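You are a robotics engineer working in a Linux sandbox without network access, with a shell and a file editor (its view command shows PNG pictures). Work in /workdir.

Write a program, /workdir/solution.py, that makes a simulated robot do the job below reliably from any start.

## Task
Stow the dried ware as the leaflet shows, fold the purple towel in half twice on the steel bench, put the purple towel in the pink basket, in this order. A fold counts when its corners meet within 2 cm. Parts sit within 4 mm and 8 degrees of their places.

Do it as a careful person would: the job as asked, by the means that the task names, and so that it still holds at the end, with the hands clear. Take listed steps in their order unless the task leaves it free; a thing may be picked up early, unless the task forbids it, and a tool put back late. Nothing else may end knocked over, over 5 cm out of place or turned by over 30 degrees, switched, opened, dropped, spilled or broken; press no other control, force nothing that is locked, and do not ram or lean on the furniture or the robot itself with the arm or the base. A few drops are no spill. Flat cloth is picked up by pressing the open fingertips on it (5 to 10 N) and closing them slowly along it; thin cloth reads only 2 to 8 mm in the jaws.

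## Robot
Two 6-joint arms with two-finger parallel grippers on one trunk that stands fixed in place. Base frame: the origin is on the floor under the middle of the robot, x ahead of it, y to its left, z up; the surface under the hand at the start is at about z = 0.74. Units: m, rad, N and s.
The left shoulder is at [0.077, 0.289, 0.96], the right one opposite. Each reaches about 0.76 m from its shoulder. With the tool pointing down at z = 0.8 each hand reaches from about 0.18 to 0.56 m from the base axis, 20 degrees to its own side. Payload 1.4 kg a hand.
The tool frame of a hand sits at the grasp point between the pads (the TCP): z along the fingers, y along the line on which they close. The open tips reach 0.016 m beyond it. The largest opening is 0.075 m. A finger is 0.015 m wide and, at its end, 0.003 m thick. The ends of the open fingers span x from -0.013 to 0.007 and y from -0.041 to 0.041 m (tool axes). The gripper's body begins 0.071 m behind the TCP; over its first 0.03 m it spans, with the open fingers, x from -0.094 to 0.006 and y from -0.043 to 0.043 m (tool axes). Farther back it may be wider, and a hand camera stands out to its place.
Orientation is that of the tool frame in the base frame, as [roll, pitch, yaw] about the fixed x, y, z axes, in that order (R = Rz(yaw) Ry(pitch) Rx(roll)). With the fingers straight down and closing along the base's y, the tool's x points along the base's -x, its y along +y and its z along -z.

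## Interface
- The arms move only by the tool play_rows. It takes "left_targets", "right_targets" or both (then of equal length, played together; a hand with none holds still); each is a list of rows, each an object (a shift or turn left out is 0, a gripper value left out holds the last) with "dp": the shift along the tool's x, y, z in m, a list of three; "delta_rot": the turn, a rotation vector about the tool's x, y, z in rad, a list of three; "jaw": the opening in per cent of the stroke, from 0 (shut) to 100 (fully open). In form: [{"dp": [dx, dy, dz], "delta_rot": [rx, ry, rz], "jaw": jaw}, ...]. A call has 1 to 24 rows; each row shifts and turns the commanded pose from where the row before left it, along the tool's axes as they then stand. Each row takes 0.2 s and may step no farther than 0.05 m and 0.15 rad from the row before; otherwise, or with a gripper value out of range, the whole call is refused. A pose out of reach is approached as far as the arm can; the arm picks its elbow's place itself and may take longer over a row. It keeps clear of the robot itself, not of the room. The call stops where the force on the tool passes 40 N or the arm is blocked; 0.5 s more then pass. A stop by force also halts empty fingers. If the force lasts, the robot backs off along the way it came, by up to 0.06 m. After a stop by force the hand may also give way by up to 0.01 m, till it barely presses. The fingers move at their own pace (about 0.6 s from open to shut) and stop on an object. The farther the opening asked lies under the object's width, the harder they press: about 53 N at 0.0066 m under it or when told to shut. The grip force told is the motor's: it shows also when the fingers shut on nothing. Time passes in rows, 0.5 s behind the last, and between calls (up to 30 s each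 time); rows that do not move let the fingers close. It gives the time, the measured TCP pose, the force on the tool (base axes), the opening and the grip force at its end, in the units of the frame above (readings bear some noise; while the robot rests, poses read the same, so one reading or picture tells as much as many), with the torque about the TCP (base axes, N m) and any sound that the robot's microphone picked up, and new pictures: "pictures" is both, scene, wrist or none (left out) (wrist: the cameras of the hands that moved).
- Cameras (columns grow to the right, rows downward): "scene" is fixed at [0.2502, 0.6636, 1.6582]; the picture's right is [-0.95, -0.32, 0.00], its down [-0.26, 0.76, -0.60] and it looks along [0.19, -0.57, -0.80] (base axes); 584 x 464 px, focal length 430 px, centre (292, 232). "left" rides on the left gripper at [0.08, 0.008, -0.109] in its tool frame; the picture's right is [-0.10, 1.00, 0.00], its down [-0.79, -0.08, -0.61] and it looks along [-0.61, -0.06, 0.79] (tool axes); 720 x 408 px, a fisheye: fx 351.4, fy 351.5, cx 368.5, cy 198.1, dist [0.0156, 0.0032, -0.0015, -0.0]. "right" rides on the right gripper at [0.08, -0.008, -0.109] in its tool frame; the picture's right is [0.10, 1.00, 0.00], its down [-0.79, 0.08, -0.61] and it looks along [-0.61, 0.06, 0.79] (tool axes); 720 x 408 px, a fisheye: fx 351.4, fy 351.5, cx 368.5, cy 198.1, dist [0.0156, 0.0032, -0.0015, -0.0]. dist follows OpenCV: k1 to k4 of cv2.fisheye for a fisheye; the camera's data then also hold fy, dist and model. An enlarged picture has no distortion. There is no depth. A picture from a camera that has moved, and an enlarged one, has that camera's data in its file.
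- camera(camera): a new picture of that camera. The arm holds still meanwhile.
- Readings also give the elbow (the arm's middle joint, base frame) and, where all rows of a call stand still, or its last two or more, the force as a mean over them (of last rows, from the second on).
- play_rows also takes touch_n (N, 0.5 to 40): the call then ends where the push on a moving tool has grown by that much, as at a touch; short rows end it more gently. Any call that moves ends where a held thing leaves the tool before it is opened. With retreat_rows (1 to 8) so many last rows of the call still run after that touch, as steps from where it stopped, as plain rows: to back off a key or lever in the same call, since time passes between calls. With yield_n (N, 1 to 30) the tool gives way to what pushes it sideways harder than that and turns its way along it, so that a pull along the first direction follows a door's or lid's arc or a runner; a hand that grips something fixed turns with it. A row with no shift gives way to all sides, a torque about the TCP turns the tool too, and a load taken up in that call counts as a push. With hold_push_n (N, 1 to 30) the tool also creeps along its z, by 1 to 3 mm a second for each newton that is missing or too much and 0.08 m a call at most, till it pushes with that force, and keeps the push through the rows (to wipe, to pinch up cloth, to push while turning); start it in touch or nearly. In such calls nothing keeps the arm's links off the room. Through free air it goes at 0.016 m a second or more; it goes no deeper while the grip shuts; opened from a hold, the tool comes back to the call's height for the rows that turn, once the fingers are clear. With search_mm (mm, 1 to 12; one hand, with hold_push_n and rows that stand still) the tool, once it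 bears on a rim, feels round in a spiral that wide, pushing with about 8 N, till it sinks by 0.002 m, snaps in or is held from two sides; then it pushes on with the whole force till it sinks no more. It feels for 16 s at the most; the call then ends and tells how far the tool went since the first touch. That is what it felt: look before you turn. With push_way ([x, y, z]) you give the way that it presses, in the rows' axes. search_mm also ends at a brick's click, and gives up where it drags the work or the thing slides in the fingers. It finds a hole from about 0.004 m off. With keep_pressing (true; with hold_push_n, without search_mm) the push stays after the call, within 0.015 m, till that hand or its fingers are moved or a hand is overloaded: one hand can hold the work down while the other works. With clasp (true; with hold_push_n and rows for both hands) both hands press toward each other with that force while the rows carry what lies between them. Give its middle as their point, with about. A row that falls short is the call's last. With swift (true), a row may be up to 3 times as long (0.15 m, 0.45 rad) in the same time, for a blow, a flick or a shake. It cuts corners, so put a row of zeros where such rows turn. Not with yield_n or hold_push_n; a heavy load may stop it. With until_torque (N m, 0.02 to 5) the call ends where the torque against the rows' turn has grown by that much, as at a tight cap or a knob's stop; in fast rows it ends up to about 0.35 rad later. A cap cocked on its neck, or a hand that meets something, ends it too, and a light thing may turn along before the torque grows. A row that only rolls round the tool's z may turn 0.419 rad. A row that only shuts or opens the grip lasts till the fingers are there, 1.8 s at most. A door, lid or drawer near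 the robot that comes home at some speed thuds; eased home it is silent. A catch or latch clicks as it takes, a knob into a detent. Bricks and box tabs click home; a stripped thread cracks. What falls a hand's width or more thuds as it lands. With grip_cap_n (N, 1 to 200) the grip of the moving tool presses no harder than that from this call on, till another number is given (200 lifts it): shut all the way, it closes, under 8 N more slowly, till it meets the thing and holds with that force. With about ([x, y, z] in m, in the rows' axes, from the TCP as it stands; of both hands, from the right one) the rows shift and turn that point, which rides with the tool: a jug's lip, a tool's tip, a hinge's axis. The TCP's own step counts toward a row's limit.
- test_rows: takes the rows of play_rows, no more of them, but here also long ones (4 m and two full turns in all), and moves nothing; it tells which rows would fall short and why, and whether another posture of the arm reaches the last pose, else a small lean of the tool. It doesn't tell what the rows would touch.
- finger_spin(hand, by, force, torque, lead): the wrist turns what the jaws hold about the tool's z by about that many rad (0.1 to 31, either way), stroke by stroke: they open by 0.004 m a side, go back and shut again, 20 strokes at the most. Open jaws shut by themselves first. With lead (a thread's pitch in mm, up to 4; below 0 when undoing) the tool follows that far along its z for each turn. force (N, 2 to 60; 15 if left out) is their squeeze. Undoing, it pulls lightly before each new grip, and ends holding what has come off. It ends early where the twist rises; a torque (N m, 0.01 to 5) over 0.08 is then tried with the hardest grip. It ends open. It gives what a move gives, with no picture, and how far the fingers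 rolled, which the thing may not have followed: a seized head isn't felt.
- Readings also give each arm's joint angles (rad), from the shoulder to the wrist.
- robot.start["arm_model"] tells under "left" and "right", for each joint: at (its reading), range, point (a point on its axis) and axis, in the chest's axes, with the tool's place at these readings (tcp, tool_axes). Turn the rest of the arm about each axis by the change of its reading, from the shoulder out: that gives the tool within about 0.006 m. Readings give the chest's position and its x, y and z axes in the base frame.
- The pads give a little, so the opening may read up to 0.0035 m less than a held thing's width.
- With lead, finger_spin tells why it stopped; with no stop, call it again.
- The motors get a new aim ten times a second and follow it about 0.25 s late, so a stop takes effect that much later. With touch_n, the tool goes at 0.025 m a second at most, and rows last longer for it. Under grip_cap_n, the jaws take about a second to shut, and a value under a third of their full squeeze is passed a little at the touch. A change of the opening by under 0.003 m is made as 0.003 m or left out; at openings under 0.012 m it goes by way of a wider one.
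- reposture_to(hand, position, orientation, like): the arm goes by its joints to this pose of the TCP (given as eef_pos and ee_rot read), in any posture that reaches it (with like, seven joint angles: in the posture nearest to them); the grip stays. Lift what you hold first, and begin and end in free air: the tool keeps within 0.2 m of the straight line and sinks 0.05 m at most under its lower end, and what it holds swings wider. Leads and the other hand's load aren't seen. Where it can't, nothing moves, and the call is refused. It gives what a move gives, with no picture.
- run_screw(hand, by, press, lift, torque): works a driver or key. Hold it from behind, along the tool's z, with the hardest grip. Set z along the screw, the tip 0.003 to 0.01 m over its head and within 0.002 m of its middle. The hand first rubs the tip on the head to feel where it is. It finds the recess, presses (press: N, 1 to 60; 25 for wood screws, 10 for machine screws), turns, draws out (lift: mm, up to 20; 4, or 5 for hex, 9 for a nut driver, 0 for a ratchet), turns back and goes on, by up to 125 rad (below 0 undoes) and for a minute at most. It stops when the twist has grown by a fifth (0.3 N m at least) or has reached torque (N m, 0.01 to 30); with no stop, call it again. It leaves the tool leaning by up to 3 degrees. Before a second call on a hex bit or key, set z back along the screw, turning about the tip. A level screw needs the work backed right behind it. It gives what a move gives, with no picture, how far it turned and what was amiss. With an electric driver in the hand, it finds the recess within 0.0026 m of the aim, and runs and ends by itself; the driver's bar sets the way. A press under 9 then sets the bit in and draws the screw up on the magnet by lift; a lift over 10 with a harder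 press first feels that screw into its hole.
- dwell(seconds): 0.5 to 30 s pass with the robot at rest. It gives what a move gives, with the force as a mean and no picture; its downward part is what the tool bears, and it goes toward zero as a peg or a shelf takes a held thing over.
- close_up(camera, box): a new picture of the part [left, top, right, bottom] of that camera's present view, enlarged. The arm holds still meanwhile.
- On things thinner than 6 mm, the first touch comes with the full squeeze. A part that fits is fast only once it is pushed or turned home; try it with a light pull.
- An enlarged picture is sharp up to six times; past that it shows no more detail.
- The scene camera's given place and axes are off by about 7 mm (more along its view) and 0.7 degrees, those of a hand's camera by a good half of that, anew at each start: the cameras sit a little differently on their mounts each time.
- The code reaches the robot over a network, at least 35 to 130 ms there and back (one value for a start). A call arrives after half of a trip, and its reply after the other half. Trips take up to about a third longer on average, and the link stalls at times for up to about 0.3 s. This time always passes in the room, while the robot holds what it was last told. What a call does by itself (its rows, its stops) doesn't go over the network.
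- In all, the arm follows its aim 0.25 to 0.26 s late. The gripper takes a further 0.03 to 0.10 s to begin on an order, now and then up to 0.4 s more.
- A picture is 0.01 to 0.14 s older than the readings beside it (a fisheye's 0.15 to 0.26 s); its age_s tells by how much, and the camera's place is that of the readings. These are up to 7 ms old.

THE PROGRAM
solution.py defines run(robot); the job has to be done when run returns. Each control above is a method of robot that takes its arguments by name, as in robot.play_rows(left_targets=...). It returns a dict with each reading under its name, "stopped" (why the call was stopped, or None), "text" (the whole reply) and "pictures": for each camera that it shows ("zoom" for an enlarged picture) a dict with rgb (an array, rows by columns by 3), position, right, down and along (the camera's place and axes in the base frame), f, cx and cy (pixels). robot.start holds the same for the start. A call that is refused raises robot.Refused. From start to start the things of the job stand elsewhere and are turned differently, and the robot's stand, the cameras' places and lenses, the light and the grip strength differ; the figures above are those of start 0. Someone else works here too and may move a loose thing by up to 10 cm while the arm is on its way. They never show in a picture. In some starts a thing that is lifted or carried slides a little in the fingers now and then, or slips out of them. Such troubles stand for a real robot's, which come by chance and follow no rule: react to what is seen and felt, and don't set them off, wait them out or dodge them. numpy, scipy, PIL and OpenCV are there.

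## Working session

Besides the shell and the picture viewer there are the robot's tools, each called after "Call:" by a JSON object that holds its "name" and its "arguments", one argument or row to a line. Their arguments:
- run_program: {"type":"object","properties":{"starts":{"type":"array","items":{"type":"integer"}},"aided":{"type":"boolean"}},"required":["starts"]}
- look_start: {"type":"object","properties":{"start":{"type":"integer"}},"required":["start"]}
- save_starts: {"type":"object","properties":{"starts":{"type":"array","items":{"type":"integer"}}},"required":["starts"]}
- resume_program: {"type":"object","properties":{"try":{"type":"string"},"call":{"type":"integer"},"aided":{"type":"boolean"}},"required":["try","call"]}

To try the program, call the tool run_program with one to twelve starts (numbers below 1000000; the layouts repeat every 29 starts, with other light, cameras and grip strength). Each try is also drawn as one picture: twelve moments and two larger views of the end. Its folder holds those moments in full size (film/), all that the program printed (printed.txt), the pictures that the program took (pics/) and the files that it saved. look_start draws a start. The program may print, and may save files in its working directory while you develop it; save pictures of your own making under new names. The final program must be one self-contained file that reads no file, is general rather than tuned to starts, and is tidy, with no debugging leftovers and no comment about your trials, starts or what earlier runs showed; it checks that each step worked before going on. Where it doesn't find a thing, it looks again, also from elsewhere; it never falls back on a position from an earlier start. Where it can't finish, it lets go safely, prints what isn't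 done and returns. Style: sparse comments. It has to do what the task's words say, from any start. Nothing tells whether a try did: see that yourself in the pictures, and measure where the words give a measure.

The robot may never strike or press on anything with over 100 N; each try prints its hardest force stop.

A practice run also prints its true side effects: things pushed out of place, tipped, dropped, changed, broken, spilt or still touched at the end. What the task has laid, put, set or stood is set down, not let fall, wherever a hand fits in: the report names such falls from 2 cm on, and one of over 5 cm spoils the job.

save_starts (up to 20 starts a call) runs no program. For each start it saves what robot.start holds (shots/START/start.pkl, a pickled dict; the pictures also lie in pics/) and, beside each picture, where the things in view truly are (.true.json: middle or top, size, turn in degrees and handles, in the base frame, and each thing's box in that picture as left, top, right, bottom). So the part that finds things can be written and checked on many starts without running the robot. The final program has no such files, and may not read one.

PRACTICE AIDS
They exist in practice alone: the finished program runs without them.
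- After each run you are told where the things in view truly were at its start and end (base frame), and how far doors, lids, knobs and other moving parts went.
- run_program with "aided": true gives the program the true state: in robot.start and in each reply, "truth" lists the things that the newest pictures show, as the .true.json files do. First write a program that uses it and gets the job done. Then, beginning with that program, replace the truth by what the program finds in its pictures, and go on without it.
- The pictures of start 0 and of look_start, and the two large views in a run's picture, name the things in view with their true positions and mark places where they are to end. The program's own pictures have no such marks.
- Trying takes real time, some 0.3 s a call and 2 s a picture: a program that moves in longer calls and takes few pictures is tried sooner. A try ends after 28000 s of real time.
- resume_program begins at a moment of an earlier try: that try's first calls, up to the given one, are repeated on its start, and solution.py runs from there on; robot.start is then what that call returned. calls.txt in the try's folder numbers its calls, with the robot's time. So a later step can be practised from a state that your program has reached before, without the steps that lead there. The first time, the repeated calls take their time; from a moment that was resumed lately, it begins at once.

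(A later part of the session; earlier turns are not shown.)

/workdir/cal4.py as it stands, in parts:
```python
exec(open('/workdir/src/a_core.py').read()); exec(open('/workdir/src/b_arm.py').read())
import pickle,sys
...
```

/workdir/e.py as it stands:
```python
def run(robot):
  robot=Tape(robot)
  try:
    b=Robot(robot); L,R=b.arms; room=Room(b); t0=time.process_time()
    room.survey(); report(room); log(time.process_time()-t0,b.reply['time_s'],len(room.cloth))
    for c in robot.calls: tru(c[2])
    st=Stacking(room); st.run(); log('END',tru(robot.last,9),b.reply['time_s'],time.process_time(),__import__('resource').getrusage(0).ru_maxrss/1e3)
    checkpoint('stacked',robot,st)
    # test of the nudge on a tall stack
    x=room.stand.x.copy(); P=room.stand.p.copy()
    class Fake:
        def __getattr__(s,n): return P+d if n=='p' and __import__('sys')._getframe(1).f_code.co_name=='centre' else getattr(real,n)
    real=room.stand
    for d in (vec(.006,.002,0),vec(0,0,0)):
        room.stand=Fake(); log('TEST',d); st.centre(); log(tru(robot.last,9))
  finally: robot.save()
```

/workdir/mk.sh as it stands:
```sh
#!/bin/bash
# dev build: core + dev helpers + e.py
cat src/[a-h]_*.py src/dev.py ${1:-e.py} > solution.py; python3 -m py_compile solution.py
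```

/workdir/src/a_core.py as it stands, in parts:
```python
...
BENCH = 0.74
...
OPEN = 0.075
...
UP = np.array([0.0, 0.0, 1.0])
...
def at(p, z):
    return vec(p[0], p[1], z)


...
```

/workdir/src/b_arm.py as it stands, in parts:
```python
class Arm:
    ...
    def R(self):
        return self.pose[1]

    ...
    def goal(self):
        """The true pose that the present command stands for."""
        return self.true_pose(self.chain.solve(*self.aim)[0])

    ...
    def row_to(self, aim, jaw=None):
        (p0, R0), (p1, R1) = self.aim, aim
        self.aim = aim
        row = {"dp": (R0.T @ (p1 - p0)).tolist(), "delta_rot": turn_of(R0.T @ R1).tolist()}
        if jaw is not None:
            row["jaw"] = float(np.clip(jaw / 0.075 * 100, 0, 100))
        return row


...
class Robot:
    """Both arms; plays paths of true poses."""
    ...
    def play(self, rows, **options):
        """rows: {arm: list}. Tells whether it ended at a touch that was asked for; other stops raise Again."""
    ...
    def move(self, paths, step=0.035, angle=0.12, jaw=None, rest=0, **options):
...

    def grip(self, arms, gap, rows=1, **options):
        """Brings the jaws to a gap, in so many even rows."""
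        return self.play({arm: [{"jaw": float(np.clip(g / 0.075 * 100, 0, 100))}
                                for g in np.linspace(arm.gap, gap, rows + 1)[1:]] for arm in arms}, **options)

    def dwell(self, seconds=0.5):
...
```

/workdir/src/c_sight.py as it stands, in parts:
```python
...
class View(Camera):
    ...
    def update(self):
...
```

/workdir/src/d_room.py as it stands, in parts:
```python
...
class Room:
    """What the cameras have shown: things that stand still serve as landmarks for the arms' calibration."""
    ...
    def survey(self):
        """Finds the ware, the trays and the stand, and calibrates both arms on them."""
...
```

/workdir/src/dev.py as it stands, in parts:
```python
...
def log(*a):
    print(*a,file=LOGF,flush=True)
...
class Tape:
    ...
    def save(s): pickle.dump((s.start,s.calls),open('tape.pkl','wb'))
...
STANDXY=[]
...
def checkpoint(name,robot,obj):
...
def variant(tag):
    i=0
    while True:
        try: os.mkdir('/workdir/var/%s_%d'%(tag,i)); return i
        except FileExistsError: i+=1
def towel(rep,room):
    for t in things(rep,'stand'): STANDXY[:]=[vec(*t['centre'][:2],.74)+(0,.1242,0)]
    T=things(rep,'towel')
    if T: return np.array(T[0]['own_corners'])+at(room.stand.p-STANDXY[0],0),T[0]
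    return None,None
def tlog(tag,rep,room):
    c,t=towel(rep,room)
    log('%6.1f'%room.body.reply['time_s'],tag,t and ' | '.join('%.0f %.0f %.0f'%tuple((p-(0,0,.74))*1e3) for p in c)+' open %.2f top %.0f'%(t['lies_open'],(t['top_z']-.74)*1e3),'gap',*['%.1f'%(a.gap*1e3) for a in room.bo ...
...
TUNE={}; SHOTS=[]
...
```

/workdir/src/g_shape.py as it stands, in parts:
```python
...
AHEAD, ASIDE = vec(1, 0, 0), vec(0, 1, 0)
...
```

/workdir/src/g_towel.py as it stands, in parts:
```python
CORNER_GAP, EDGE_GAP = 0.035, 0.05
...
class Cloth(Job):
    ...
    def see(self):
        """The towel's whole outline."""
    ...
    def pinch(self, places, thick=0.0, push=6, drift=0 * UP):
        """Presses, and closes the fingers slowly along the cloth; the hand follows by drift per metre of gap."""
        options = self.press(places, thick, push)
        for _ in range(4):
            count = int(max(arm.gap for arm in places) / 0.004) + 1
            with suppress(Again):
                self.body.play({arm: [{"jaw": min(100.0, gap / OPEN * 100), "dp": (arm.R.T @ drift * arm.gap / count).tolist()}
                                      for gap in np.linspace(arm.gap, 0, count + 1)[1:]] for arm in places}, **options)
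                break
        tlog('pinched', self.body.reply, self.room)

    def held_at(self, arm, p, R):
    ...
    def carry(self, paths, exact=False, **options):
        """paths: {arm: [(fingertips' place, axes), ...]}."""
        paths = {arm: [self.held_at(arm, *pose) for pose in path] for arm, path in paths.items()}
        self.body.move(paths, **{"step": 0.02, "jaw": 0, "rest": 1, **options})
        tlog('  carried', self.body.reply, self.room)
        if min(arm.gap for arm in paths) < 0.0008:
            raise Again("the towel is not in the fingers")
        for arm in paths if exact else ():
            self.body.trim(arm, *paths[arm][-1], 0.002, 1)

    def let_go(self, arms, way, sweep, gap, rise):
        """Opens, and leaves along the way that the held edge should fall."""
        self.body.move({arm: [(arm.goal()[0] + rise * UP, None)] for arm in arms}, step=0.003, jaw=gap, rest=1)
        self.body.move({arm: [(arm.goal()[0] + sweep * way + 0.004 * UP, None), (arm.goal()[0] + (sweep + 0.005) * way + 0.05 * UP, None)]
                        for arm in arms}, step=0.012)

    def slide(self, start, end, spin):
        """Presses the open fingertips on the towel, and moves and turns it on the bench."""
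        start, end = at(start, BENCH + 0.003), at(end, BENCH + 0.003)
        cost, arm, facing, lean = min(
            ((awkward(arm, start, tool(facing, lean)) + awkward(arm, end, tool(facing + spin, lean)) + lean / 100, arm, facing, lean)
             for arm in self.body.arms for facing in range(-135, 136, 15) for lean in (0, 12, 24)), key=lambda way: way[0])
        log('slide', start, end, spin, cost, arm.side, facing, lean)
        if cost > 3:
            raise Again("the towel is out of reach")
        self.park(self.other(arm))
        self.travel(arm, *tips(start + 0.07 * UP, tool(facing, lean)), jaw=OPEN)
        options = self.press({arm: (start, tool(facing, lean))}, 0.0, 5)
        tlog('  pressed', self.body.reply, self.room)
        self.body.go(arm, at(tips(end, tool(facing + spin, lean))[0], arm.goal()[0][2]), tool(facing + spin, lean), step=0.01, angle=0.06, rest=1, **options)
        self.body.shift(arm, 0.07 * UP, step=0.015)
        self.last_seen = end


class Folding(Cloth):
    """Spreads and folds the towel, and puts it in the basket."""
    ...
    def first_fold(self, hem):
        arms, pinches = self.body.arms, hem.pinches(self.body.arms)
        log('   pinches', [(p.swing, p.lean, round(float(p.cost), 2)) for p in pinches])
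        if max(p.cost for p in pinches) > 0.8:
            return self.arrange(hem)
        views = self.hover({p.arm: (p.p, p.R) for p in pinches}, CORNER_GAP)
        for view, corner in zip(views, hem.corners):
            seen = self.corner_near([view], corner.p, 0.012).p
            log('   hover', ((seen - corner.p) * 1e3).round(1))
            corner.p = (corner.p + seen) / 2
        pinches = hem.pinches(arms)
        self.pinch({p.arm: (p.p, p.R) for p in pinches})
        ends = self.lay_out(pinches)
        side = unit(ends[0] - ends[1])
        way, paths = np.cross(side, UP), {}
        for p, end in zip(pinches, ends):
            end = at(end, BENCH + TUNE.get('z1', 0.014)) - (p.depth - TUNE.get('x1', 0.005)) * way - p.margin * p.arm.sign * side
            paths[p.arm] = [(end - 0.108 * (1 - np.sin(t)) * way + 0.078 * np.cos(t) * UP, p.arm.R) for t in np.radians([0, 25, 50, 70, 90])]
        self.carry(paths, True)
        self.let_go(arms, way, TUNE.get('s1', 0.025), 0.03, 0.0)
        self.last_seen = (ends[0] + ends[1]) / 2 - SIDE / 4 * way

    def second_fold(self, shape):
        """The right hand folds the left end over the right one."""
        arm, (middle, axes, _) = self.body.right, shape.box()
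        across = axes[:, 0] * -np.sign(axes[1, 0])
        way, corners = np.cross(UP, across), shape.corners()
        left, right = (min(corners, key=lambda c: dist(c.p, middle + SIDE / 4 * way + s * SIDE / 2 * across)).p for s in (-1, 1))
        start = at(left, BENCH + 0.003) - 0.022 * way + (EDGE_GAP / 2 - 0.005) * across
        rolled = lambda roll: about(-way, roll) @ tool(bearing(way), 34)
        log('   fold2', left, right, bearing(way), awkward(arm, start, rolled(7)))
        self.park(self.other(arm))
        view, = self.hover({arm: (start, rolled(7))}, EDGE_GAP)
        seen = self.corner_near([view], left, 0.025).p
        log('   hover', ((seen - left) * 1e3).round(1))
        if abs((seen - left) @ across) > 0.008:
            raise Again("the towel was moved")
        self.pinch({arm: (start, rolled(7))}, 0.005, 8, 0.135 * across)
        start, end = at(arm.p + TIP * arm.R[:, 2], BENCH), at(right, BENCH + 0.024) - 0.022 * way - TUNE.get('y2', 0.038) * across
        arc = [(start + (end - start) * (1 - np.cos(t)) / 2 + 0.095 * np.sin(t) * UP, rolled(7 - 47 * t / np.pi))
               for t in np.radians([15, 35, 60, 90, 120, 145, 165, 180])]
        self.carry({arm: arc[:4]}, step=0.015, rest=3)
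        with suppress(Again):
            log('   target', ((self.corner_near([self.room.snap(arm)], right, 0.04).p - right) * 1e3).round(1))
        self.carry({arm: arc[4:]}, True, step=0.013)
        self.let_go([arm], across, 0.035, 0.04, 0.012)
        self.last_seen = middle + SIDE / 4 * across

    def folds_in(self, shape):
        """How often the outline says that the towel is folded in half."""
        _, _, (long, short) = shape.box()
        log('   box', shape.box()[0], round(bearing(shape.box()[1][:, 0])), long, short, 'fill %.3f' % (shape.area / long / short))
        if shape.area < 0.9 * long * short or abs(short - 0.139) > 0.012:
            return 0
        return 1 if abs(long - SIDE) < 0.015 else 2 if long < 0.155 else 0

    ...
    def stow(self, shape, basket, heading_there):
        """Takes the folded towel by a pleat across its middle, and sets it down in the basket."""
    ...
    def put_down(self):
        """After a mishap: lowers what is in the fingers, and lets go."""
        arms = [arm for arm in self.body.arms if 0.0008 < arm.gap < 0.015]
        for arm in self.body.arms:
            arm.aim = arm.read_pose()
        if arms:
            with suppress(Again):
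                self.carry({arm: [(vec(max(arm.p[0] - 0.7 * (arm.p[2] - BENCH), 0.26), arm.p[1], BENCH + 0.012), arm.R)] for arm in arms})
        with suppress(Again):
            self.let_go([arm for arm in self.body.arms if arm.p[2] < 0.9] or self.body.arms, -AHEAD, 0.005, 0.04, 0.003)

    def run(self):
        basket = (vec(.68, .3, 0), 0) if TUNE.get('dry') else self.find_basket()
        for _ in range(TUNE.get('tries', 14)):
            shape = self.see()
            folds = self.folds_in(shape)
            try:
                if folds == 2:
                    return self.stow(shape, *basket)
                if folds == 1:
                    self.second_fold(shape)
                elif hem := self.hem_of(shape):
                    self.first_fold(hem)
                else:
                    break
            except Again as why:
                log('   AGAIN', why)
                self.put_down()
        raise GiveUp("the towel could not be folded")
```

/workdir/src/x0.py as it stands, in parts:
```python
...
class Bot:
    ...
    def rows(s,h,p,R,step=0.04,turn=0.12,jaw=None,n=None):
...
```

```bash
cd /workdir; cat runs/030_start6/log.txt runs/031_start6/log.txt | cut -c1-150; python3 - <<'E'
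import re
s=open('src/b_arm.py').read()
s=s.replace('''    def grip(self, arms, gap, rows=1, **options):
        """Brings the jaws to a gap, in so many even rows."""
        return self.play({arm: [{"jaw": float(np.clip(g / 0.075 * 100, 0, 100))}
                                for g in np.linspace(arm.gap, gap, rows + 1)[1:]] for arm in arms}, **options)
''','''    def grip(self, arms, gap, rows=1, by=0 * UP, **options):
        """Brings the jaws to a gap, in so many even rows, while the hands shift by a little."""
        return self.play({arm: [arm.row_to((arm.aim[0] + arm.aim[1] @ arm.R.T @ by / rows, arm.aim[1]), g)
                                for g in np.linspace(arm.gap, gap, rows + 1)[1:]] for arm in arms}, **options)
''')
s=s.replace("gap / 0.075 * 100","gap / OPEN * 100").replace("jaw / 0.075 * 100","jaw / OPEN * 100")
open('src/b_arm.py','w').write(s)
s=open('src/g_towel.py').read()
a=s.index("            count = int(max(arm.gap for arm in places)"); b=s.index("                break\n        tlog('pinched'")
s=s[:a]+'''            gap = max(arm.gap for arm in places)
            with suppress(Again):
                self.body.grip(list(places), 0, int(gap / 0.004) + 1, drift * gap, **options)
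'''+s[b:]
a=s.index("    def let_go("); b=s.index("    def slide(")
s=s[:a]+'''    def let_go(self, arms, gap, by, sweep=0 * UP):
        """Opens while the hands shift, so that the held edge has room to fall, and lifts them."""
        self.body.grip(arms, gap, 8, by)
        tlog('  opened', self.body.reply, self.room)
        self.body.move({arm: [(arm.goal()[0] + sweep + 0.003 * UP, None), (arm.goal()[0] + sweep + 0.05 * UP, None)]
                        for arm in arms}, step=0.01)

'''+s[b:]
s=s.replace("self.let_go(arms, way, TUNE.get('s1', 0.025), 0.03, 0.0)","self.let_go(arms, TUNE['g1'], TUNE['b1'] * way, TUNE['s1'] * way)")
s=s.replace("self.let_go([arm], across, 0.035, 0.04, 0.012)","self.let_go([arm], TUNE['g2'], TUNE['b2'] * across + TUNE['u2'] * UP, TUNE['s2'] * across)")
s=s.replace("self.body.arms, -AHEAD, 0.005, 0.04, 0.003)","self.body.arms, 0.04, 0.003 * UP)")
s=s.replace("start = at(left, BENCH + 0.003) - 0.022 * way + (EDGE_GAP / 2 - 0.005) * across","EDGE_GAP, AL, R0, R1 = TUNE['gap'], TUNE['al'], TUNE['r0'], TUNE['r1']\n        start = at(left, BENCH + 0.003) - AL * way + (EDGE_GAP / 2 + TUNE['in']) * across")
s=s.replace("rolled(7))","rolled(R0))").replace("rolled(7 - 47 * t / np.pi)","rolled(R0 + (R1 - R0) * t / np.pi)").replace("0.135 * across","TUNE['dr'] * across")
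s=s.replace("at(right, BENCH + 0.024) - 0.022 * way - TUNE.get('y2', 0.038) * across","at(right, BENCH + TUNE['z2']) - AL * way - (EDGE_GAP + TUNE['in'] + TUNE['y2']) * across")
s=s.replace("        tlog('  carried', self.body.reply, self.room)\n","        if exact: tlog('  carried', self.body.reply, self.room)\n")
s=s.replace("                    return self.stow(shape, *basket)","                    return TUNE.get('nostow') or self.stow(shape, *basket)")
s=s.replace("                    self.second_fold(shape)\n","                    self.second_fold(shape)\n                    if TUNE.get('nostow'): return\n")
open('src/g_towel.py','w').write(s)
E
cat > e3.py <<'E'
def run(robot):
  robot=Tape(robot); T0=time.time(); TUNE.update(dry=1,tries=5,nostow=1); V=variant('e34')
  TUNE.update([dict(g1=.045,b1=.021,s1=0,z1=.012),dict(g1=.045,b1=.021,s1=0,z1=.017),dict(g1=.035,b1=.016,s1=.005,z1=.012),dict(g1=.035,b1=.005,s1=0,z1=.014)][V%4])
  TUNE.update({'al':.03,'y2':-.005,'s2':0})
  TUNE.update([{'gap':.045,'in':-.004,'r0':4,'dr':0},{'gap':.035,'in':.009,'r0':0,'dr':0},{'gap':.04,'in':-.003,'r0':4,'dr':-.2},{'gap':.045,'in':.007,'r0':0,'dr':0}][V%4])
  TUNE.update([dict(r1=0,z2=.02,g2=.055,b2=.025,u2=0),dict(r1=-25,z2=.022,g2=.05,b2=.02,u2=.01,s2=.01)][V//4%2])
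  log(V,TUNE)
  try:
    b=Robot(robot); room=Room(b); room.survey(); job=Folding(room)
    for c in robot.calls: towel(c[2],room)
    room.sxy=STANDXY[0]; checkpoint('room',robot,room)
    job.run(); job.folds_in(job.see())
  except (Again,GiveUp) as e: log('END',e,b.reply['text'][b.reply['text'].find('hand out')-6:][:200])
  finally: log('wall',time.time()-T0,'cpu',time.process_time()); robot.save(); pickle.dump(SHOTS,open('shots.pkl','wb'))
E
./mk.sh e3.py; cat > tl.sh <<'E'
#!/bin/bash
# towel logs of the last batch, from the far-corner line on
n=${1:-$(ls runs | tail -1 | cut -c1-3)}
for d in $(for x in runs/${n}_*; do echo "$(head -1 $x/log.txt | cut -d' ' -f1) $x"; done | sort -n | cut -d' ' -f2); do echo "== $d $(head -1 $d/log.txt | cut -c1-3)"; sed -n '/ far /,$p' $d/log.txt | grep -v -E "^   (box|far|fold2|hover|hems|pinches)|^wall" | sed -e 's/ open 0\.[0-9]*//' | cut -c8-130; done; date
E
chmod +x tl.sh
```

```text
  69.9 start 455 -187 2 | 438 87 3 | 435 78 15 | 448 -188 10 open 0.51 top 20 gap 74.9 74.6
  88.8 shut 458 -158 2 | 431 70 3 | 432 60 15 | 453 -159 10 open 0.42 top 39 gap 74.9 6.2
  91.9 up 459 -59 40 | 427 -56 15 | 436 -20 38 | 437 -81 34 open 0.11 top 168 gap 74.9 6.2
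  94.9 half 461 -93 2 | 430 -82 1 | 446 -50 21 | 446 -94 1 open 0.19 top 109 gap 74.9 6.2
  97.8 laid 457 -86 1 | 421 -48 1 | 441 -66 18 | 443 -87 1 open 0.27 top 34 gap 74.9 6.0
[[36, -38, 0], [20, -18, 17], [22, -39, 0]]
 112.9 free 457 -84 1 | 420 -48 1 | 440 -65 17 | 443 -86 1 open 0.29 top 26 gap 74.9 29.6
[[37, -36, 0], [20, -17, 16], [23, -38, 0]]
  69.9 start 455 -187 2 | 438 87 3 | 435 78 15 | 448 -188 10 open 0.51 top 20 gap 74.9 74.6
   down [ 0.4 -2.   3.7]
  81.0 shut 453 -186 2 | 431 87 3 | 435 84 18 | 446 -187 10 open 0.50 top 18 gap 74.9 3.1
[0.3957 0.06   0.74  ] [0.3835 0.0842 0.743 ] [ 0.3954 -0.1604  0.74  ]
  84.5 up 453 -188 2 | 433 -28 88 | 444 -56 104 | 446 -189 10 open 0.33 top 111 gap 74.9 2.9
  87.2 3/4 453 -188 2 | 432 -120 58 | 442 -155 65 | 446 -189 10 open 0.26 top 82 gap 74.9 2.9
  90.4 laid 459 -178 2 | 423 -153 37 | 432 -186 30 | 452 -179 10 open 0.25 top 56 gap 74.9 2.9
[[36, -25, -35], [9, -33, -7], [29, -26, -27]]
  92.3 open 460 -180 2 | 428 -152 43 | 432 -183 30 | 453 -181 10 open 0.25 top 66 gap 74.9 39.5
  95.6 free 456 -208 2 | 431 -211 17 | 423 -233 3 | 450 -208 10 open 0.28 top 52 gap 74.9 40.0
[[25, 3, -15], [-8, -22, -14], [19, 3, -7]]
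```

Call:
{"name": "run_program", "arguments": {
  "starts": [1,3,6,11,12,5,8,23],
  "aided": true
}}

```text
start 1: the program ran to its end; ended at 104 s after 60 calls; force stops 0; side effects: none; picture: runs/034_start1/film.png
truly, at the start (base frame, m): ware stand middle [0.645, -0.081, 0.881], turned -90.0 degrees; large nesting basin middle [0.472, -0.532, 0.773], turned -90.0 degrees; small nesting basin middle [0.315, -0.395, 0.77], turned -90.0 degrees; blue-rimmed rice bowl middle [0.4, 0.31, 0.771], turned -90.0 degrees; blue-rimmed rice bowl middle [0.289, 0.411, 0.771], turned -90.0 degrees; blue-rimmed rice bowl middle [0.289, 0.209, 0.771], turned -90.0 degrees; blue-rimmed rice bowl middle [0.511, 0.411, 0.771], turned -90.0 degrees; blue-rimmed rice bowl middle [0.511, 0.209, 0.771], turned -90.0 degrees; blue-rimmed rice bowl middle [0.29, -0.568, 0.771], turned -90.0 degrees; short ladle middle [0.629, -0.47, 0.753], turned -90.0 degrees; short ladle middle [0.685, -0.51, 0.753], turned 90.0 degrees; short ladle middle [0.741, -0.47, 0.753], turned -90.0 degrees; purple towel middle [0.362, -0.088, 0.755], its own corners [[0.415, -0.128, 0.741], [0.387, -0.032, 0.741], [0.278, 0.004, 0.742], [0.32, -0.244, 0.745]], 45% lying open; steel bench top [0.62, -0.28, 0.74], turned -90.0 degrees; ware basket top [0.685, 0.272, 0.744], turned -93.0 degrees; blue draining tray middle [0.4, -0.47, 0.745], turned -90.0 degrees
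truly, at the end (base frame, m): ware stand middle [0.645, -0.081, 0.881], turned -90.0 degrees; large nesting basin middle [0.472, -0.532, 0.773], turned -90.0 degrees; small nesting basin middle [0.315, -0.395, 0.77], turned -90.0 degrees; blue-rimmed rice bowl middle [0.4, 0.31, 0.771], turned -90.0 degrees; blue-rimmed rice bowl middle [0.289, 0.411, 0.771], turned -90.0 degrees; blue-rimmed rice bowl middle [0.289, 0.209, 0.771], turned -90.0 degrees; blue-rimmed rice bowl middle [0.511, 0.411, 0.771], turned -90.0 degrees; blue-rimmed rice bowl middle [0.511, 0.209, 0.771], turned -90.0 degrees; blue-rimmed rice bowl middle [0.29, -0.568, 0.771], turned -90.0 degrees; short ladle middle [0.629, -0.47, 0.753], turned -90.0 degrees; short ladle middle [0.685, -0.51, 0.753], turned 90.0 degrees; short ladle middle [0.741, -0.47, 0.753], turned -90.0 degrees; purple towel middle [0.411, -0.154, 0.752], its own corners [[0.477, -0.206, 0.741], [0.471, -0.186, 0.762], [0.478, -0.198, 0.774], [0.483, -0.208, 0.749]], 23% lying open; steel bench top [0.62, -0.28, 0.74], turned -90.0 degrees; ware basket top [0.685, 0.272, 0.744], turned -93.0 degrees; blue draining tray middle [0.4, -0.47, 0.745], turned -90.0 degrees

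start 3: the program ran to its end; ended at 114 s after 60 calls; force stops 0; side effects: none; picture: runs/034_start3/film.png
truly, at the start (base frame, m): ware stand middle [0.645, -0.08, 0.881], turned -90.0 degrees; large nesting basin middle [0.472, -0.532, 0.773], turned -90.0 degrees; small nesting basin middle [0.315, -0.395, 0.77], turned -90.0 degrees; blue-rimmed rice bowl middle [0.4, 0.31, 0.771], turned -90.0 degrees; blue-rimmed rice bowl middle [0.289, 0.411, 0.771], turned -90.0 degrees; blue-rimmed rice bowl middle [0.289, 0.209, 0.771], turned -90.0 degrees; blue-rimmed rice bowl middle [0.511, 0.411, 0.771], turned -90.0 degrees; blue-rimmed rice bowl middle [0.511, 0.209, 0.771], turned -90.0 degrees; blue-rimmed rice bowl middle [0.29, -0.568, 0.771], turned -90.0 degrees; short ladle middle [0.634, -0.463, 0.753], turned -91.0 degrees; short ladle middle [0.689, -0.505, 0.753], turned 89.0 degrees; short ladle middle [0.746, -0.465, 0.753], turned -91.0 degrees; purple towel middle [0.362, -0.087, 0.755], its own corners [[0.415, -0.127, 0.741], [0.387, -0.031, 0.741], [0.278, 0.004, 0.742], [0.32, -0.244, 0.745]], 45% lying open; steel bench top [0.62, -0.28, 0.74], turned -90.0 degrees; ware basket top [0.671, 0.284, 0.744], turned -90.0 degrees; blue draining tray middle [0.4, 0.31, 0.745], turned -90.0 degrees
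truly, at the end (base frame, m): ware stand middle [0.645, -0.08, 0.881], turned -90.0 degrees; large nesting basin middle [0.472, -0.532, 0.773], turned -90.0 degrees; small nesting basin middle [0.315, -0.395, 0.77], turned -90.0 degrees; blue-rimmed rice bowl middle [0.4, 0.31, 0.771], turned -90.0 degrees; blue-rimmed rice bowl middle [0.289, 0.411, 0.771], turned -90.0 degrees; blue-rimmed rice bowl middle [0.289, 0.209, 0.771], turned -90.0 degrees; blue-rimmed rice bowl middle [0.511, 0.411, 0.771], turned -90.0 degrees; blue-rimmed rice bowl middle [0.511, 0.209, 0.771], turned -90.0 degrees; blue-rimmed rice bowl middle [0.29, -0.568, 0.771], turned -90.0 degrees; short ladle middle [0.634, -0.463, 0.753], turned -91.0 degrees; short ladle middle [0.689, -0.505, 0.753], turned 89.0 degrees; short ladle middle [0.746, -0.465, 0.753], turned -91.0 degrees; purple towel middle [0.416, -0.156, 0.752], its own corners [[0.482, -0.205, 0.742], [0.473, -0.205, 0.766], [0.482, -0.239, 0.764], [0.487, -0.204, 0.75]], 24% lying open; steel bench top [0.62, -0.28, 0.74], turned -90.0 degrees; ware basket top [0.671, 0.284, 0.744], turned -90.0 degrees; blue draining tray middle [0.4, -0.47, 0.745], turned -90.0 degrees

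start 6: the program ran to its end; ended at 116 s after 61 calls; force stops 0; side effects: none; picture: runs/034_start6/film.png
truly, at the start (base frame, m): ware stand middle [0.645, -0.031, 0.881], turned -90.0 degrees; large nesting basin middle [0.472, -0.482, 0.773], turned -90.0 degrees; small nesting basin middle [0.315, -0.345, 0.77], turned -90.0 degrees; blue-rimmed rice bowl middle [0.4, 0.36, 0.771], turned -90.0 degrees; blue-rimmed rice bowl middle [0.289, 0.461, 0.771], turned -90.0 degrees; blue-rimmed rice bowl middle [0.289, 0.259, 0.771], turned -90.0 degrees; blue-rimmed rice bowl middle [0.511, 0.461, 0.771], turned -90.0 degrees; blue-rimmed rice bowl middle [0.511, 0.259, 0.771], turned -90.0 degrees; blue-rimmed rice bowl middle [0.29, -0.518, 0.771], turned -90.0 degrees; short ladle middle [0.648, -0.424, 0.753], turned -87.0 degrees; short ladle middle [0.706, -0.461, 0.753], turned 93.0 degrees; short ladle middle [0.76, -0.417, 0.753], turned -87.0 degrees; purple towel middle [0.362, -0.038, 0.755], its own corners [[0.415, -0.078, 0.741], [0.387, 0.018, 0.741], [0.278, 0.054, 0.742], [0.32, -0.194, 0.745]], 45% lying open; steel bench top [0.62, -0.23, 0.74], turned -90.0 degrees; ware basket top [0.689, 0.322, 0.744], turned -91.0 degrees; blue draining tray middle [0.4, 0.36, 0.745], turned -90.0 degrees
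truly, at the end (base frame, m): ware stand middle [0.645, -0.031, 0.881], turned -90.0 degrees; large nesting basin middle [0.472, -0.482, 0.773], turned -90.0 degrees; small nesting basin middle [0.315, -0.345, 0.77], turned -90.0 degrees; blue-rimmed rice bowl middle [0.4, 0.36, 0.771], turned -90.0 degrees; blue-rimmed rice bowl middle [0.289, 0.461, 0.771], turned -90.0 degrees; blue-rimmed rice bowl middle [0.289, 0.259, 0.771], turned -90.0 degrees; blue-rimmed rice bowl middle [0.511, 0.461, 0.771], turned -90.0 degrees; blue-rimmed rice bowl middle [0.511, 0.259, 0.771], turned -90.0 degrees; blue-rimmed rice bowl middle [0.29, -0.518, 0.771], turned -90.0 degrees; short ladle middle [0.648, -0.424, 0.753], turned -87.0 degrees; short ladle middle [0.706, -0.461, 0.753], turned 93.0 degrees; short ladle middle [0.76, -0.417, 0.753], turned -87.0 degrees; purple towel middle [0.414, -0.155, 0.751], its own corners [[0.479, -0.209, 0.742], [0.461, -0.217, 0.769], [0.452, -0.261, 0.756], [0.479, -0.21, 0.751]], 24% lying open; steel bench top [0.62, -0.23, 0.74], turned -90.0 degrees; ware basket top [0.689, 0.322, 0.744], turned -91.0 degrees; blue draining tray middle [0.4, -0.42, 0.745], turned -90.0 degrees

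start 11: the program ran to its end; ended at 113 s after 60 calls; force stops 0; side effects: none; picture: runs/034_start11/film.png
truly, at the start (base frame, m): ware stand middle [0.645, -0.131, 0.881], turned -90.0 degrees; large nesting basin middle [0.472, -0.582, 0.773], turned -90.0 degrees; small nesting basin middle [0.315, -0.445, 0.77], turned -90.0 degrees; blue-rimmed rice bowl middle [0.4, 0.26, 0.771], turned -90.0 degrees; blue-rimmed rice bowl middle [0.289, 0.361, 0.771], turned -90.0 degrees; blue-rimmed rice bowl middle [0.289, 0.159, 0.771], turned -90.0 degrees; blue-rimmed rice bowl middle [0.511, 0.361, 0.771], turned -90.0 degrees; blue-rimmed rice bowl middle [0.511, 0.159, 0.771], turned -90.0 degrees; blue-rimmed rice bowl middle [0.29, -0.618, 0.771], turned -90.0 degrees; short ladle middle [0.629, -0.52, 0.753], turned -90.0 degrees; short ladle middle [0.685, -0.56, 0.753], turned 90.0 degrees; short ladle middle [0.741, -0.52, 0.753], turned -90.0 degrees; purple towel middle [0.362, -0.138, 0.755], its own corners [[0.415, -0.178, 0.741], [0.387, -0.082, 0.741], [0.278, -0.046, 0.742], [0.32, -0.294, 0.745]], 45% lying open; steel bench top [0.62, -0.33, 0.74], turned -90.0 degrees; ware basket top [0.674, 0.225, 0.744], turned -89.0 degrees; blue draining tray middle [0.4, -0.52, 0.745], turned -90.0 degrees
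truly, at the end (base frame, m): ware stand middle [0.645, -0.131, 0.881], turned -90.0 degrees; large nesting basin middle [0.472, -0.582, 0.773], turned -90.0 degrees; small nesting basin middle [0.315, -0.445, 0.77], turned -90.0 degrees; blue-rimmed rice bowl middle [0.4, 0.26, 0.771], turned -90.0 degrees; blue-rimmed rice bowl middle [0.289, 0.361, 0.771], turned -90.0 degrees; blue-rimmed rice bowl middle [0.289, 0.159, 0.771], turned -90.0 degrees; blue-rimmed rice bowl middle [0.511, 0.361, 0.771], turned -90.0 degrees; blue-rimmed rice bowl middle [0.511, 0.159, 0.771], turned -90.0 degrees; blue-rimmed rice bowl middle [0.29, -0.618, 0.771], turned -90.0 degrees; short ladle middle [0.629, -0.52, 0.753], turned -90.0 degrees; short ladle middle [0.685, -0.56, 0.753], turned 90.0 degrees; short ladle middle [0.741, -0.52, 0.753], turned -90.0 degrees; purple towel middle [0.411, -0.17, 0.751], its own corners [[0.488, -0.211, 0.741], [0.458, -0.169, 0.757], [0.471, -0.18, 0.76], [0.492, -0.216, 0.75]], 22% lying open; steel bench top [0.62, -0.33, 0.74], turned -90.0 degrees; ware basket top [0.674, 0.225, 0.744], turned -89.0 degrees; blue draining tray middle [0.4, -0.52, 0.745], turned -90.0 degrees

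start 12: the program ran to its end; ended at 108 s after 59 calls; force stops 0; side effects: none; picture: runs/034_start12/film.png
truly, at the start (base frame, m): ware stand middle [0.645, -0.131, 0.881], turned -90.0 degrees; large nesting basin middle [0.472, -0.582, 0.773], turned -90.0 degrees; small nesting basin middle [0.315, -0.445, 0.77], turned -90.0 degrees; blue-rimmed rice bowl middle [0.394, 0.26, 0.771], turned -90.0 degrees; blue-rimmed rice bowl middle [0.282, 0.361, 0.771], turned -90.0 degrees; blue-rimmed rice bowl middle [0.283, 0.159, 0.771], turned -90.0 degrees; blue-rimmed rice bowl middle [0.504, 0.361, 0.771], turned -90.0 degrees; blue-rimmed rice bowl middle [0.505, 0.159, 0.771], turned -90.0 degrees; blue-rimmed rice bowl middle [0.29, -0.618, 0.771], turned -90.0 degrees; short ladle middle [0.629, -0.52, 0.753], turned -90.0 degrees; short ladle middle [0.685, -0.56, 0.753], turned 90.0 degrees; short ladle middle [0.741, -0.52, 0.753], turned -90.0 degrees; purple towel middle [0.362, -0.138, 0.755], its own corners [[0.415, -0.178, 0.741], [0.387, -0.082, 0.741], [0.278, -0.046, 0.742], [0.32, -0.294, 0.745]], 45% lying open; steel bench top [0.62, -0.33, 0.74], turned -90.0 degrees; ware basket top [0.671, 0.234, 0.744], turned -90.0 degrees; blue draining tray middle [0.394, 0.26, 0.745], turned -90.0 degrees
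truly, at the end (base frame, m): ware stand middle [0.645, -0.131, 0.881], turned -90.0 degrees; large nesting basin middle [0.472, -0.582, 0.773], turned -90.0 degrees; small nesting basin middle [0.315, -0.445, 0.77], turned -90.0 degrees; blue-rimmed rice bowl middle [0.394, 0.26, 0.771], turned -90.0 degrees; blue-rimmed rice bowl middle [0.282, 0.361, 0.771], turned -90.0 degrees; blue-rimmed rice bowl middle [0.283, 0.159, 0.771], turned -90.0 degrees; blue-rimmed rice bowl middle [0.504, 0.361, 0.771], turned -90.0 degrees; blue-rimmed rice bowl middle [0.505, 0.159, 0.771], turned -90.0 degrees; blue-rimmed rice bowl middle [0.29, -0.618, 0.771], turned -90.0 degrees; short ladle middle [0.629, -0.52, 0.753], turned -90.0 degrees; short ladle middle [0.685, -0.56, 0.753], turned 90.0 degrees; short ladle middle [0.741, -0.52, 0.753], turned -90.0 degrees; purple towel middle [0.412, -0.168, 0.751], its own corners [[0.479, -0.213, 0.742], [0.47, -0.205, 0.756], [0.478, -0.22, 0.776], [0.486, -0.216, 0.75]], 23% lying open; steel bench top [0.62, -0.33, 0.74], turned -90.0 degrees; ware basket top [0.671, 0.234, 0.744], turned -90.0 degrees; blue draining tray middle [0.4, -0.52, 0.745], turned -90.0 degrees

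start 5: the program ran to its end; ended at 127 s after 73 calls; force stops 0; side effects: none; picture: runs/034_start5/film.png
truly, at the start (base frame, m): ware stand middle [0.595, -0.181, 0.881], turned -90.0 degrees; large nesting basin middle [0.422, -0.632, 0.773], turned -90.0 degrees; small nesting basin middle [0.265, -0.495, 0.77], turned -90.0 degrees; blue-rimmed rice bowl middle [0.35, 0.21, 0.771], turned -90.0 degrees; blue-rimmed rice bowl middle [0.239, 0.311, 0.771], turned -90.0 degrees; blue-rimmed rice bowl middle [0.239, 0.109, 0.771], turned -90.0 degrees; blue-rimmed rice bowl middle [0.461, 0.311, 0.771], turned -90.0 degrees; blue-rimmed rice bowl middle [0.461, 0.109, 0.771], turned -90.0 degrees; blue-rimmed rice bowl middle [0.24, -0.668, 0.771], turned -90.0 degrees; short ladle middle [0.579, -0.57, 0.753], turned -90.0 degrees; short ladle middle [0.635, -0.61, 0.753], turned 90.0 degrees; short ladle middle [0.691, -0.57, 0.753], turned -90.0 degrees; purple towel middle [0.312, -0.188, 0.755], its own corners [[0.365, -0.228, 0.741], [0.337, -0.132, 0.741], [0.228, -0.096, 0.742], [0.27, -0.344, 0.745]], 45% lying open; steel bench top [0.57, -0.38, 0.74], turned -90.0 degrees; ware basket top [0.624, 0.164, 0.744], turned -90.0 degrees; blue draining tray middle [0.35, 0.21, 0.745], turned -90.0 degrees
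truly, at the end (base frame, m): ware stand middle [0.595, -0.181, 0.881], turned -90.0 degrees; large nesting basin middle [0.422, -0.632, 0.773], turned -90.0 degrees; small nesting basin middle [0.265, -0.495, 0.77], turned -90.0 degrees; blue-rimmed rice bowl middle [0.35, 0.21, 0.771], turned -90.0 degrees; blue-rimmed rice bowl middle [0.239, 0.311, 0.771], turned -90.0 degrees; blue-rimmed rice bowl middle [0.239, 0.109, 0.771], turned -90.0 degrees; blue-rimmed rice bowl middle [0.461, 0.311, 0.771], turned -90.0 degrees; blue-rimmed rice bowl middle [0.461, 0.109, 0.771], turned -90.0 degrees; blue-rimmed rice bowl middle [0.24, -0.668, 0.771], turned -90.0 degrees; short ladle middle [0.579, -0.57, 0.753], turned -90.0 degrees; short ladle middle [0.635, -0.61, 0.753], turned 90.0 degrees; short ladle middle [0.691, -0.57, 0.753], turned -90.0 degrees; purple towel middle [0.358, -0.178, 0.753], its own corners [[0.417, -0.238, 0.741], [0.406, -0.201, 0.753], [0.421, -0.205, 0.754], [0.43, -0.232, 0.75]], 22% lying open; steel bench top [0.57, -0.38, 0.74], turned -90.0 degrees; ware basket top [0.624, 0.164, 0.744], turned -90.0 degrees; blue draining tray middle [0.35, 0.21, 0.745], turned -90.0 degrees

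start 8: the program ran to its end; ended at 130 s after 73 calls; force stops 0; side effects: none; picture: runs/034_start8/film.png
truly, at the start (base frame, m): ware stand middle [0.595, -0.081, 0.881], turned -90.0 degrees; large nesting basin middle [0.422, -0.532, 0.773], turned -90.0 degrees; small nesting basin middle [0.265, -0.395, 0.77], turned -90.0 degrees; blue-rimmed rice bowl middle [0.35, 0.31, 0.771], turned -90.0 degrees; blue-rimmed rice bowl middle [0.239, 0.411, 0.771], turned -90.0 degrees; blue-rimmed rice bowl middle [0.239, 0.209, 0.771], turned -90.0 degrees; blue-rimmed rice bowl middle [0.461, 0.411, 0.771], turned -90.0 degrees; blue-rimmed rice bowl middle [0.461, 0.209, 0.771], turned -90.0 degrees; blue-rimmed rice bowl middle [0.24, -0.568, 0.771], turned -90.0 degrees; short ladle middle [0.579, -0.47, 0.753], turned -90.0 degrees; short ladle middle [0.635, -0.51, 0.753], turned 90.0 degrees; short ladle middle [0.691, -0.47, 0.753], turned -90.0 degrees; purple towel middle [0.312, -0.088, 0.755], its own corners [[0.365, -0.128, 0.741], [0.337, -0.032, 0.741], [0.228, 0.004, 0.742], [0.27, -0.244, 0.745]], 45% lying open; steel bench top [0.57, -0.28, 0.74], turned -90.0 degrees; ware basket top [0.621, 0.284, 0.744], turned -90.0 degrees; blue draining tray middle [0.35, -0.47, 0.745], turned -90.0 degrees
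truly, at the end (base frame, m): ware stand middle [0.595, -0.081, 0.881], turned -90.0 degrees; large nesting basin middle [0.422, -0.532, 0.773], turned -90.0 degrees; small nesting basin middle [0.265, -0.395, 0.77], turned -90.0 degrees; blue-rimmed rice bowl middle [0.35, 0.31, 0.771], turned -90.0 degrees; blue-rimmed rice bowl middle [0.239, 0.411, 0.771], turned -90.0 degrees; blue-rimmed rice bowl middle [0.239, 0.209, 0.771], turned -90.0 degrees; blue-rimmed rice bowl middle [0.461, 0.411, 0.771], turned -90.0 degrees; blue-rimmed rice bowl middle [0.461, 0.209, 0.771], turned -90.0 degrees; blue-rimmed rice bowl middle [0.24, -0.568, 0.771], turned -90.0 degrees; short ladle middle [0.579, -0.47, 0.753], turned -90.0 degrees; short ladle middle [0.635, -0.51, 0.753], turned 90.0 degrees; short ladle middle [0.691, -0.47, 0.753], turned -90.0 degrees; purple towel middle [0.387, -0.146, 0.749], its own corners [[0.438, -0.225, 0.742], [0.481, -0.032, 0.744], [0.413, -0.275, 0.749], [0.446, -0.226, 0.749]], 36% lying open; steel bench top [0.57, -0.28, 0.74], turned -90.0 degrees; ware basket top [0.621, 0.284, 0.744], turned -90.0 degrees; blue draining tray middle [0.35, -0.47, 0.745], turned -90.0 degrees

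start 23: the program ran to its end; ended at 126 s after 73 calls; force stops 0; side effects: none; picture: runs/034_start23/film.png
truly, at the start (base frame, m): ware stand middle [0.595, -0.13, 0.881], turned -90.0 degrees; large nesting basin middle [0.422, -0.582, 0.773], turned -90.0 degrees; small nesting basin middle [0.265, -0.445, 0.77], turned -90.0 degrees; blue-rimmed rice bowl middle [0.35, 0.26, 0.771], turned -90.0 degrees; blue-rimmed rice bowl middle [0.239, 0.361, 0.771], turned -90.0 degrees; blue-rimmed rice bowl middle [0.239, 0.159, 0.771], turned -90.0 degrees; blue-rimmed rice bowl middle [0.461, 0.361, 0.771], turned -90.0 degrees; blue-rimmed rice bowl middle [0.461, 0.159, 0.771], turned -90.0 degrees; blue-rimmed rice bowl middle [0.24, -0.618, 0.771], turned -90.0 degrees; short ladle middle [0.593, -0.509, 0.753], turned -91.0 degrees; short ladle middle [0.649, -0.551, 0.753], turned 89.0 degrees; short ladle middle [0.705, -0.511, 0.753], turned -91.0 degrees; purple towel middle [0.312, -0.137, 0.755], its own corners [[0.365, -0.177, 0.741], [0.337, -0.082, 0.741], [0.228, -0.046, 0.742], [0.27, -0.294, 0.745]], 45% lying open; steel bench top [0.57, -0.33, 0.74], turned -90.0 degrees; ware basket top [0.621, 0.234, 0.744], turned -90.0 degrees; blue draining tray middle [0.35, -0.52, 0.745], turned -90.0 degrees
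truly, at the end (base frame, m): ware stand middle [0.595, -0.13, 0.881], turned -90.0 degrees; large nesting basin middle [0.422, -0.582, 0.773], turned -90.0 degrees; small nesting basin middle [0.265, -0.445, 0.77], turned -90.0 degrees; blue-rimmed rice bowl middle [0.35, 0.26, 0.771], turned -90.0 degrees; blue-rimmed rice bowl middle [0.239, 0.361, 0.771], turned -90.0 degrees; blue-rimmed rice bowl middle [0.239, 0.159, 0.771], turned -90.0 degrees; blue-rimmed rice bowl middle [0.461, 0.361, 0.771], turned -90.0 degrees; blue-rimmed rice bowl middle [0.461, 0.159, 0.771], turned -90.0 degrees; blue-rimmed rice bowl middle [0.24, -0.618, 0.771], turned -90.0 degrees; short ladle middle [0.593, -0.509, 0.753], turned -91.0 degrees; short ladle middle [0.649, -0.551, 0.753], turned 89.0 degrees; short ladle middle [0.705, -0.511, 0.753], turned -91.0 degrees; purple towel middle [0.358, -0.172, 0.751], its own corners [[0.426, -0.217, 0.742], [0.415, -0.222, 0.763], [0.424, -0.239, 0.768], [0.425, -0.222, 0.748]], 23% lying open; steel bench top [0.57, -0.33, 0.74], turned -90.0 degrees; ware basket top [0.621, 0.234, 0.744], turned -90.0 degrees; blue draining tray middle [0.35, -0.52, 0.745], turned -90.0 degrees
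```

```bash
cd /workdir; ./tl.sh
```

```text
== runs/034_start12 0 {
  carried 450 -232 3 | 467 38 1 | 427 41 7 | 418 -234 8 top 22 gap 2.5 2.5
  opened 452 -233 2 | 472 37 1 | 475 33 22 | 456 -238 11 top 22 gap 45.1 45.1
see 452 -233 2 | 472 37 1 | 482 33 12 | 456 -238 11 top 17 gap 0.0 0.0
 AD(4 -5 9) BC(10 -4 11)
pinched 462 -213 2 | 485 32 1 | 494 24 13 | 468 -216 11 top 25 gap 0.0 4.6
et [20.7  8.8  0. ]
  carried 464 -215 2 | 441 -195 13 | 452 -204 23 | 470 -218 10 top 38 gap 0.0 4.4
  opened 469 -210 2 | 449 -193 13 | 463 -199 30 | 476 -213 9 top 42 gap 0.0 54.8
see 469 -210 2 | 460 -202 16 | 468 -217 36 | 476 -213 10 top 38 gap 0.0 0.0
 AB(-9 8 14) AC(-1 -7 34) AD(7 -3 8) BC(8 -15 20) BD(16 -11 -6) CD(8 4 -26)
== runs/034_start1 1 {
  carried 450 -231 2 | 448 47 1 | 426 43 12 | 417 -230 10 top 25 gap 2.6 2.6
  opened 453 -230 2 | 451 46 1 | 461 43 12 | 458 -234 12 top 15 gap 45.2 44.6
see 453 -230 2 | 451 46 1 | 461 43 12 | 458 -234 12 top 15 gap 0.0 0.0
 AD(5 -4 10) BC(10 -3 11)
pinched 461 -213 2 | 465 38 1 | 471 39 1 | 466 -216 11 top 21 gap 0.0 3.3
et [18.4  2.6  0. ]
  carried 460 -209 1 | 442 -181 14 | 448 -182 13 | 465 -213 8 top 41 gap 0.0 3.3
  opened 464 -203 1 | 444 -174 15 | 455 -177 21 | 470 -206 10 top 40 gap 0.0 54.5
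see 465 -204 1 | 459 -184 22 | 466 -196 34 | 471 -206 9 top 39 gap 0.0 0.0
 AB(-6 20 21) AC(1 8 33) AD(6 -2 8) BC(7 -12 12) BD(12 -22 -13) CD(5 -10 -25)
== runs/034_start8 2 {
  carried 419 -239 3 | 416 31 1 | 384 27 5 | 375 -239 15 top 27 gap 2.6 2.7
  opened 429 -238 3 | 421 33 1 | 388 28 9 | 381 -245 12 top 23 gap 35.2 35.0
see 428 -238 2 | 421 33 1 | 440 26 10 | 436 -244 8 top 16 gap 0.0 0.0
 AD(8 -6 6) BC(19 -7 9)
pinched 436 -220 2 | 438 15 1 | 440 30 1 | 444 -222 9 top 17 gap 0.0 2.9
et [14.9 15.7  0. ]
  carried 431 -223 1 | 477 -30 4 | 414 -203 10 | 439 -224 8 top 33 gap 0.0 2.9
  opened 434 -222 2 | 477 -29 4 | 433 -226 26 | 442 -223 8 top 36 gap 0.0 54.7
see 434 -223 2 | 477 -30 4 | 409 -273 9 | 442 -224 9 top 31 gap 0.0 0.0
 AC(-25 -50 7) AD(8 -1 7) CD(33 49 0)
== runs/034_start5 3 {
  carried 401 -252 2 | 408 25 1 | 387 26 8 | 373 -249 11 top 25 gap 2.7 2.7
  opened 402 -252 2 | 414 23 1 | 410 22 26 | 400 -250 31 top 31 gap 35.1 35.1
see 402 -252 2 | 414 23 1 | 424 23 11 | 412 -254 11 top 15 gap 0.0 0.0
 AD(10 -2 9) BC(10 0 10)
pinched 417 -228 1 | 424 15 1 | 432 15 3 | 430 -223 11 top 29 gap 0.0 5.4
et [27.7 22.7  0. ]
  carried 413 -233 1 | 396 -194 12 | 407 -193 14 | 427 -227 10 top 50 gap 0.0 5.2
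  opened 415 -237 1 | 399 -194 12 | 410 -189 15 | 428 -231 10 top 44 gap 0.0 55.3
see 415 -237 1 | 404 -200 13 | 419 -204 14 | 428 -231 10 top 45 gap 0.0 0.0
 AB(-11 37 12) AC(4 33 13) AD(13 6 9) BC(15 -4 1) BD(24 -31 -3) CD(9 -27 -4)
== runs/034_start23 4 {
  carried 407 -239 2 | 401 36 1 | 380 34 5 | 369 -242 7 top 19 gap 2.7 2.7
  opened 411 -238 2 | 404 38 1 | 412 33 13 | 408 -245 11 top 15 gap 45.4 45.4
see 411 -238 2 | 404 38 1 | 412 33 13 | 408 -245 11 top 15 gap 0.0 0.0
 AD(-3 -7 9) BC(8 -5 12)
pinched 420 -218 2 | 415 29 1 | 421 27 2 | 418 -224 11 top 23 gap 0.0 4.9
et [18.4 14.2  0. ]
  carried 420 -222 2 | 395 -195 13 | 400 -200 17 | 420 -227 7 top 44 gap 0.0 4.6
  opened 420 -221 2 | 409 -227 23 | 418 -243 28 | 419 -226 8 top 36 gap 0.0 49.7
see 420 -220 2 | 409 -225 23 | 418 -242 28 | 419 -225 8 top 36 gap 0.0 0.0
 AB(-11 -5 21) AC(-2 -22 26) AD(-1 -5 6) BC(9 -17 5) BD(10 0 -15) CD(1 17 -20)
== runs/034_start3 5 {
  carried 469 -233 3 | 476 37 1 | 440 38 9 | 431 -237 15 top 27 gap 2.9 2.6
  opened 468 -234 2 | 477 38 1 | 485 32 18 | 472 -242 10 top 18 gap 45.1 45.4
see 468 -234 2 | 477 38 1 | 490 32 12 | 472 -242 10 top 17 gap 0.0 0.0
 AD(4 -8 8) BC(13 -6 11)
pinched 479 -214 2 | 491 28 1 | 503 19 6 | 484 -214 10 top 24 gap 0.0 3.2
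et [21.  18.2  0. ]
  carried 481 -210 2 | 459 -186 13 | 469 -199 18 | 486 -210 10 top 41 gap 0.0 2.9
  opened 484 -206 2 | 477 -193 23 | 488 -213 23 | 489 -205 10 top 54 gap 0.0 49.9
see 484 -206 2 | 475 -206 26 | 484 -240 24 | 489 -205 10 top 40 gap 0.0 0.0
 AB(-9 0 24) AC(0 -34 22) AD(5 1 8) BC(9 -34 -2) BD(14 1 -16) CD(5 35 -14)
== runs/034_start6 6 {
  carried 448 -232 2 | 461 40 1 | 427 38 5 | 418 -233 7 top 22 gap 2.6 2.6
  opened 454 -232 2 | 462 40 1 | 458 28 38 | 451 -240 12 top 38 gap 35.4 35.1
see 454 -233 2 | 462 40 1 | 479 30 12 | 451 -241 12 top 16 gap 0.0 0.0
 AD(-3 -8 10) BC(17 -10 11)
pinched 464 -213 2 | 475 32 1 | 488 29 15 | 463 -214 12 top 25 gap 0.0 3.9
et [18.6 17.5  0. ]
  carried 465 -213 2 | 444 -203 10 | 447 -211 25 | 464 -214 12 top 40 gap 0.0 3.9
  opened 471 -209 1 | 455 -212 26 | 463 -216 33 | 471 -210 11 top 60 gap 0.0 50.4
see 471 -209 2 | 453 -217 29 | 444 -261 16 | 471 -210 11 top 40 gap 0.0 0.0
 AB(-18 -8 27) AC(-27 -52 14) AD(0 -1 9) BC(-9 -44 -13) BD(18 7 -18) CD(27 51 -5)
== runs/034_start11 7 {
  carried 462 -235 3 | 461 41 1 | 441 39 8 | 426 -236 11 top 25 gap 2.6 2.6
  opened 464 -233 2 | 462 43 1 | 458 35 29 | 452 -234 34 top 34 gap 35.2 34.8
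see 464 -233 2 | 462 43 1 | 473 38 13 | 467 -240 10 top 16 gap 0.0 0.0
 AD(3 -7 8) BC(11 -5 12)
pinched 477 -209 2 | 477 34 1 | 489 25 7 | 481 -215 10 top 24 gap 0.0 4.8
et [21.2 16.   0. ]
  carried 480 -213 1 | 449 -173 15 | 461 -184 17 | 484 -218 9 top 41 gap 0.0 4.4
  opened 487 -208 1 | 457 -166 17 | 470 -177 20 | 491 -213 10 top 38 gap 0.0 50.0
see 487 -208 1 | 457 -166 17 | 470 -177 20 | 491 -213 10 top 38 gap 0.0 0.0
 AB(-30 42 16) AC(-17 31 19) AD(4 -5 9) BC(13 -11 3) BD(34 -47 -7) CD(21 -36 -10)
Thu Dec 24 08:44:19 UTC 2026
```

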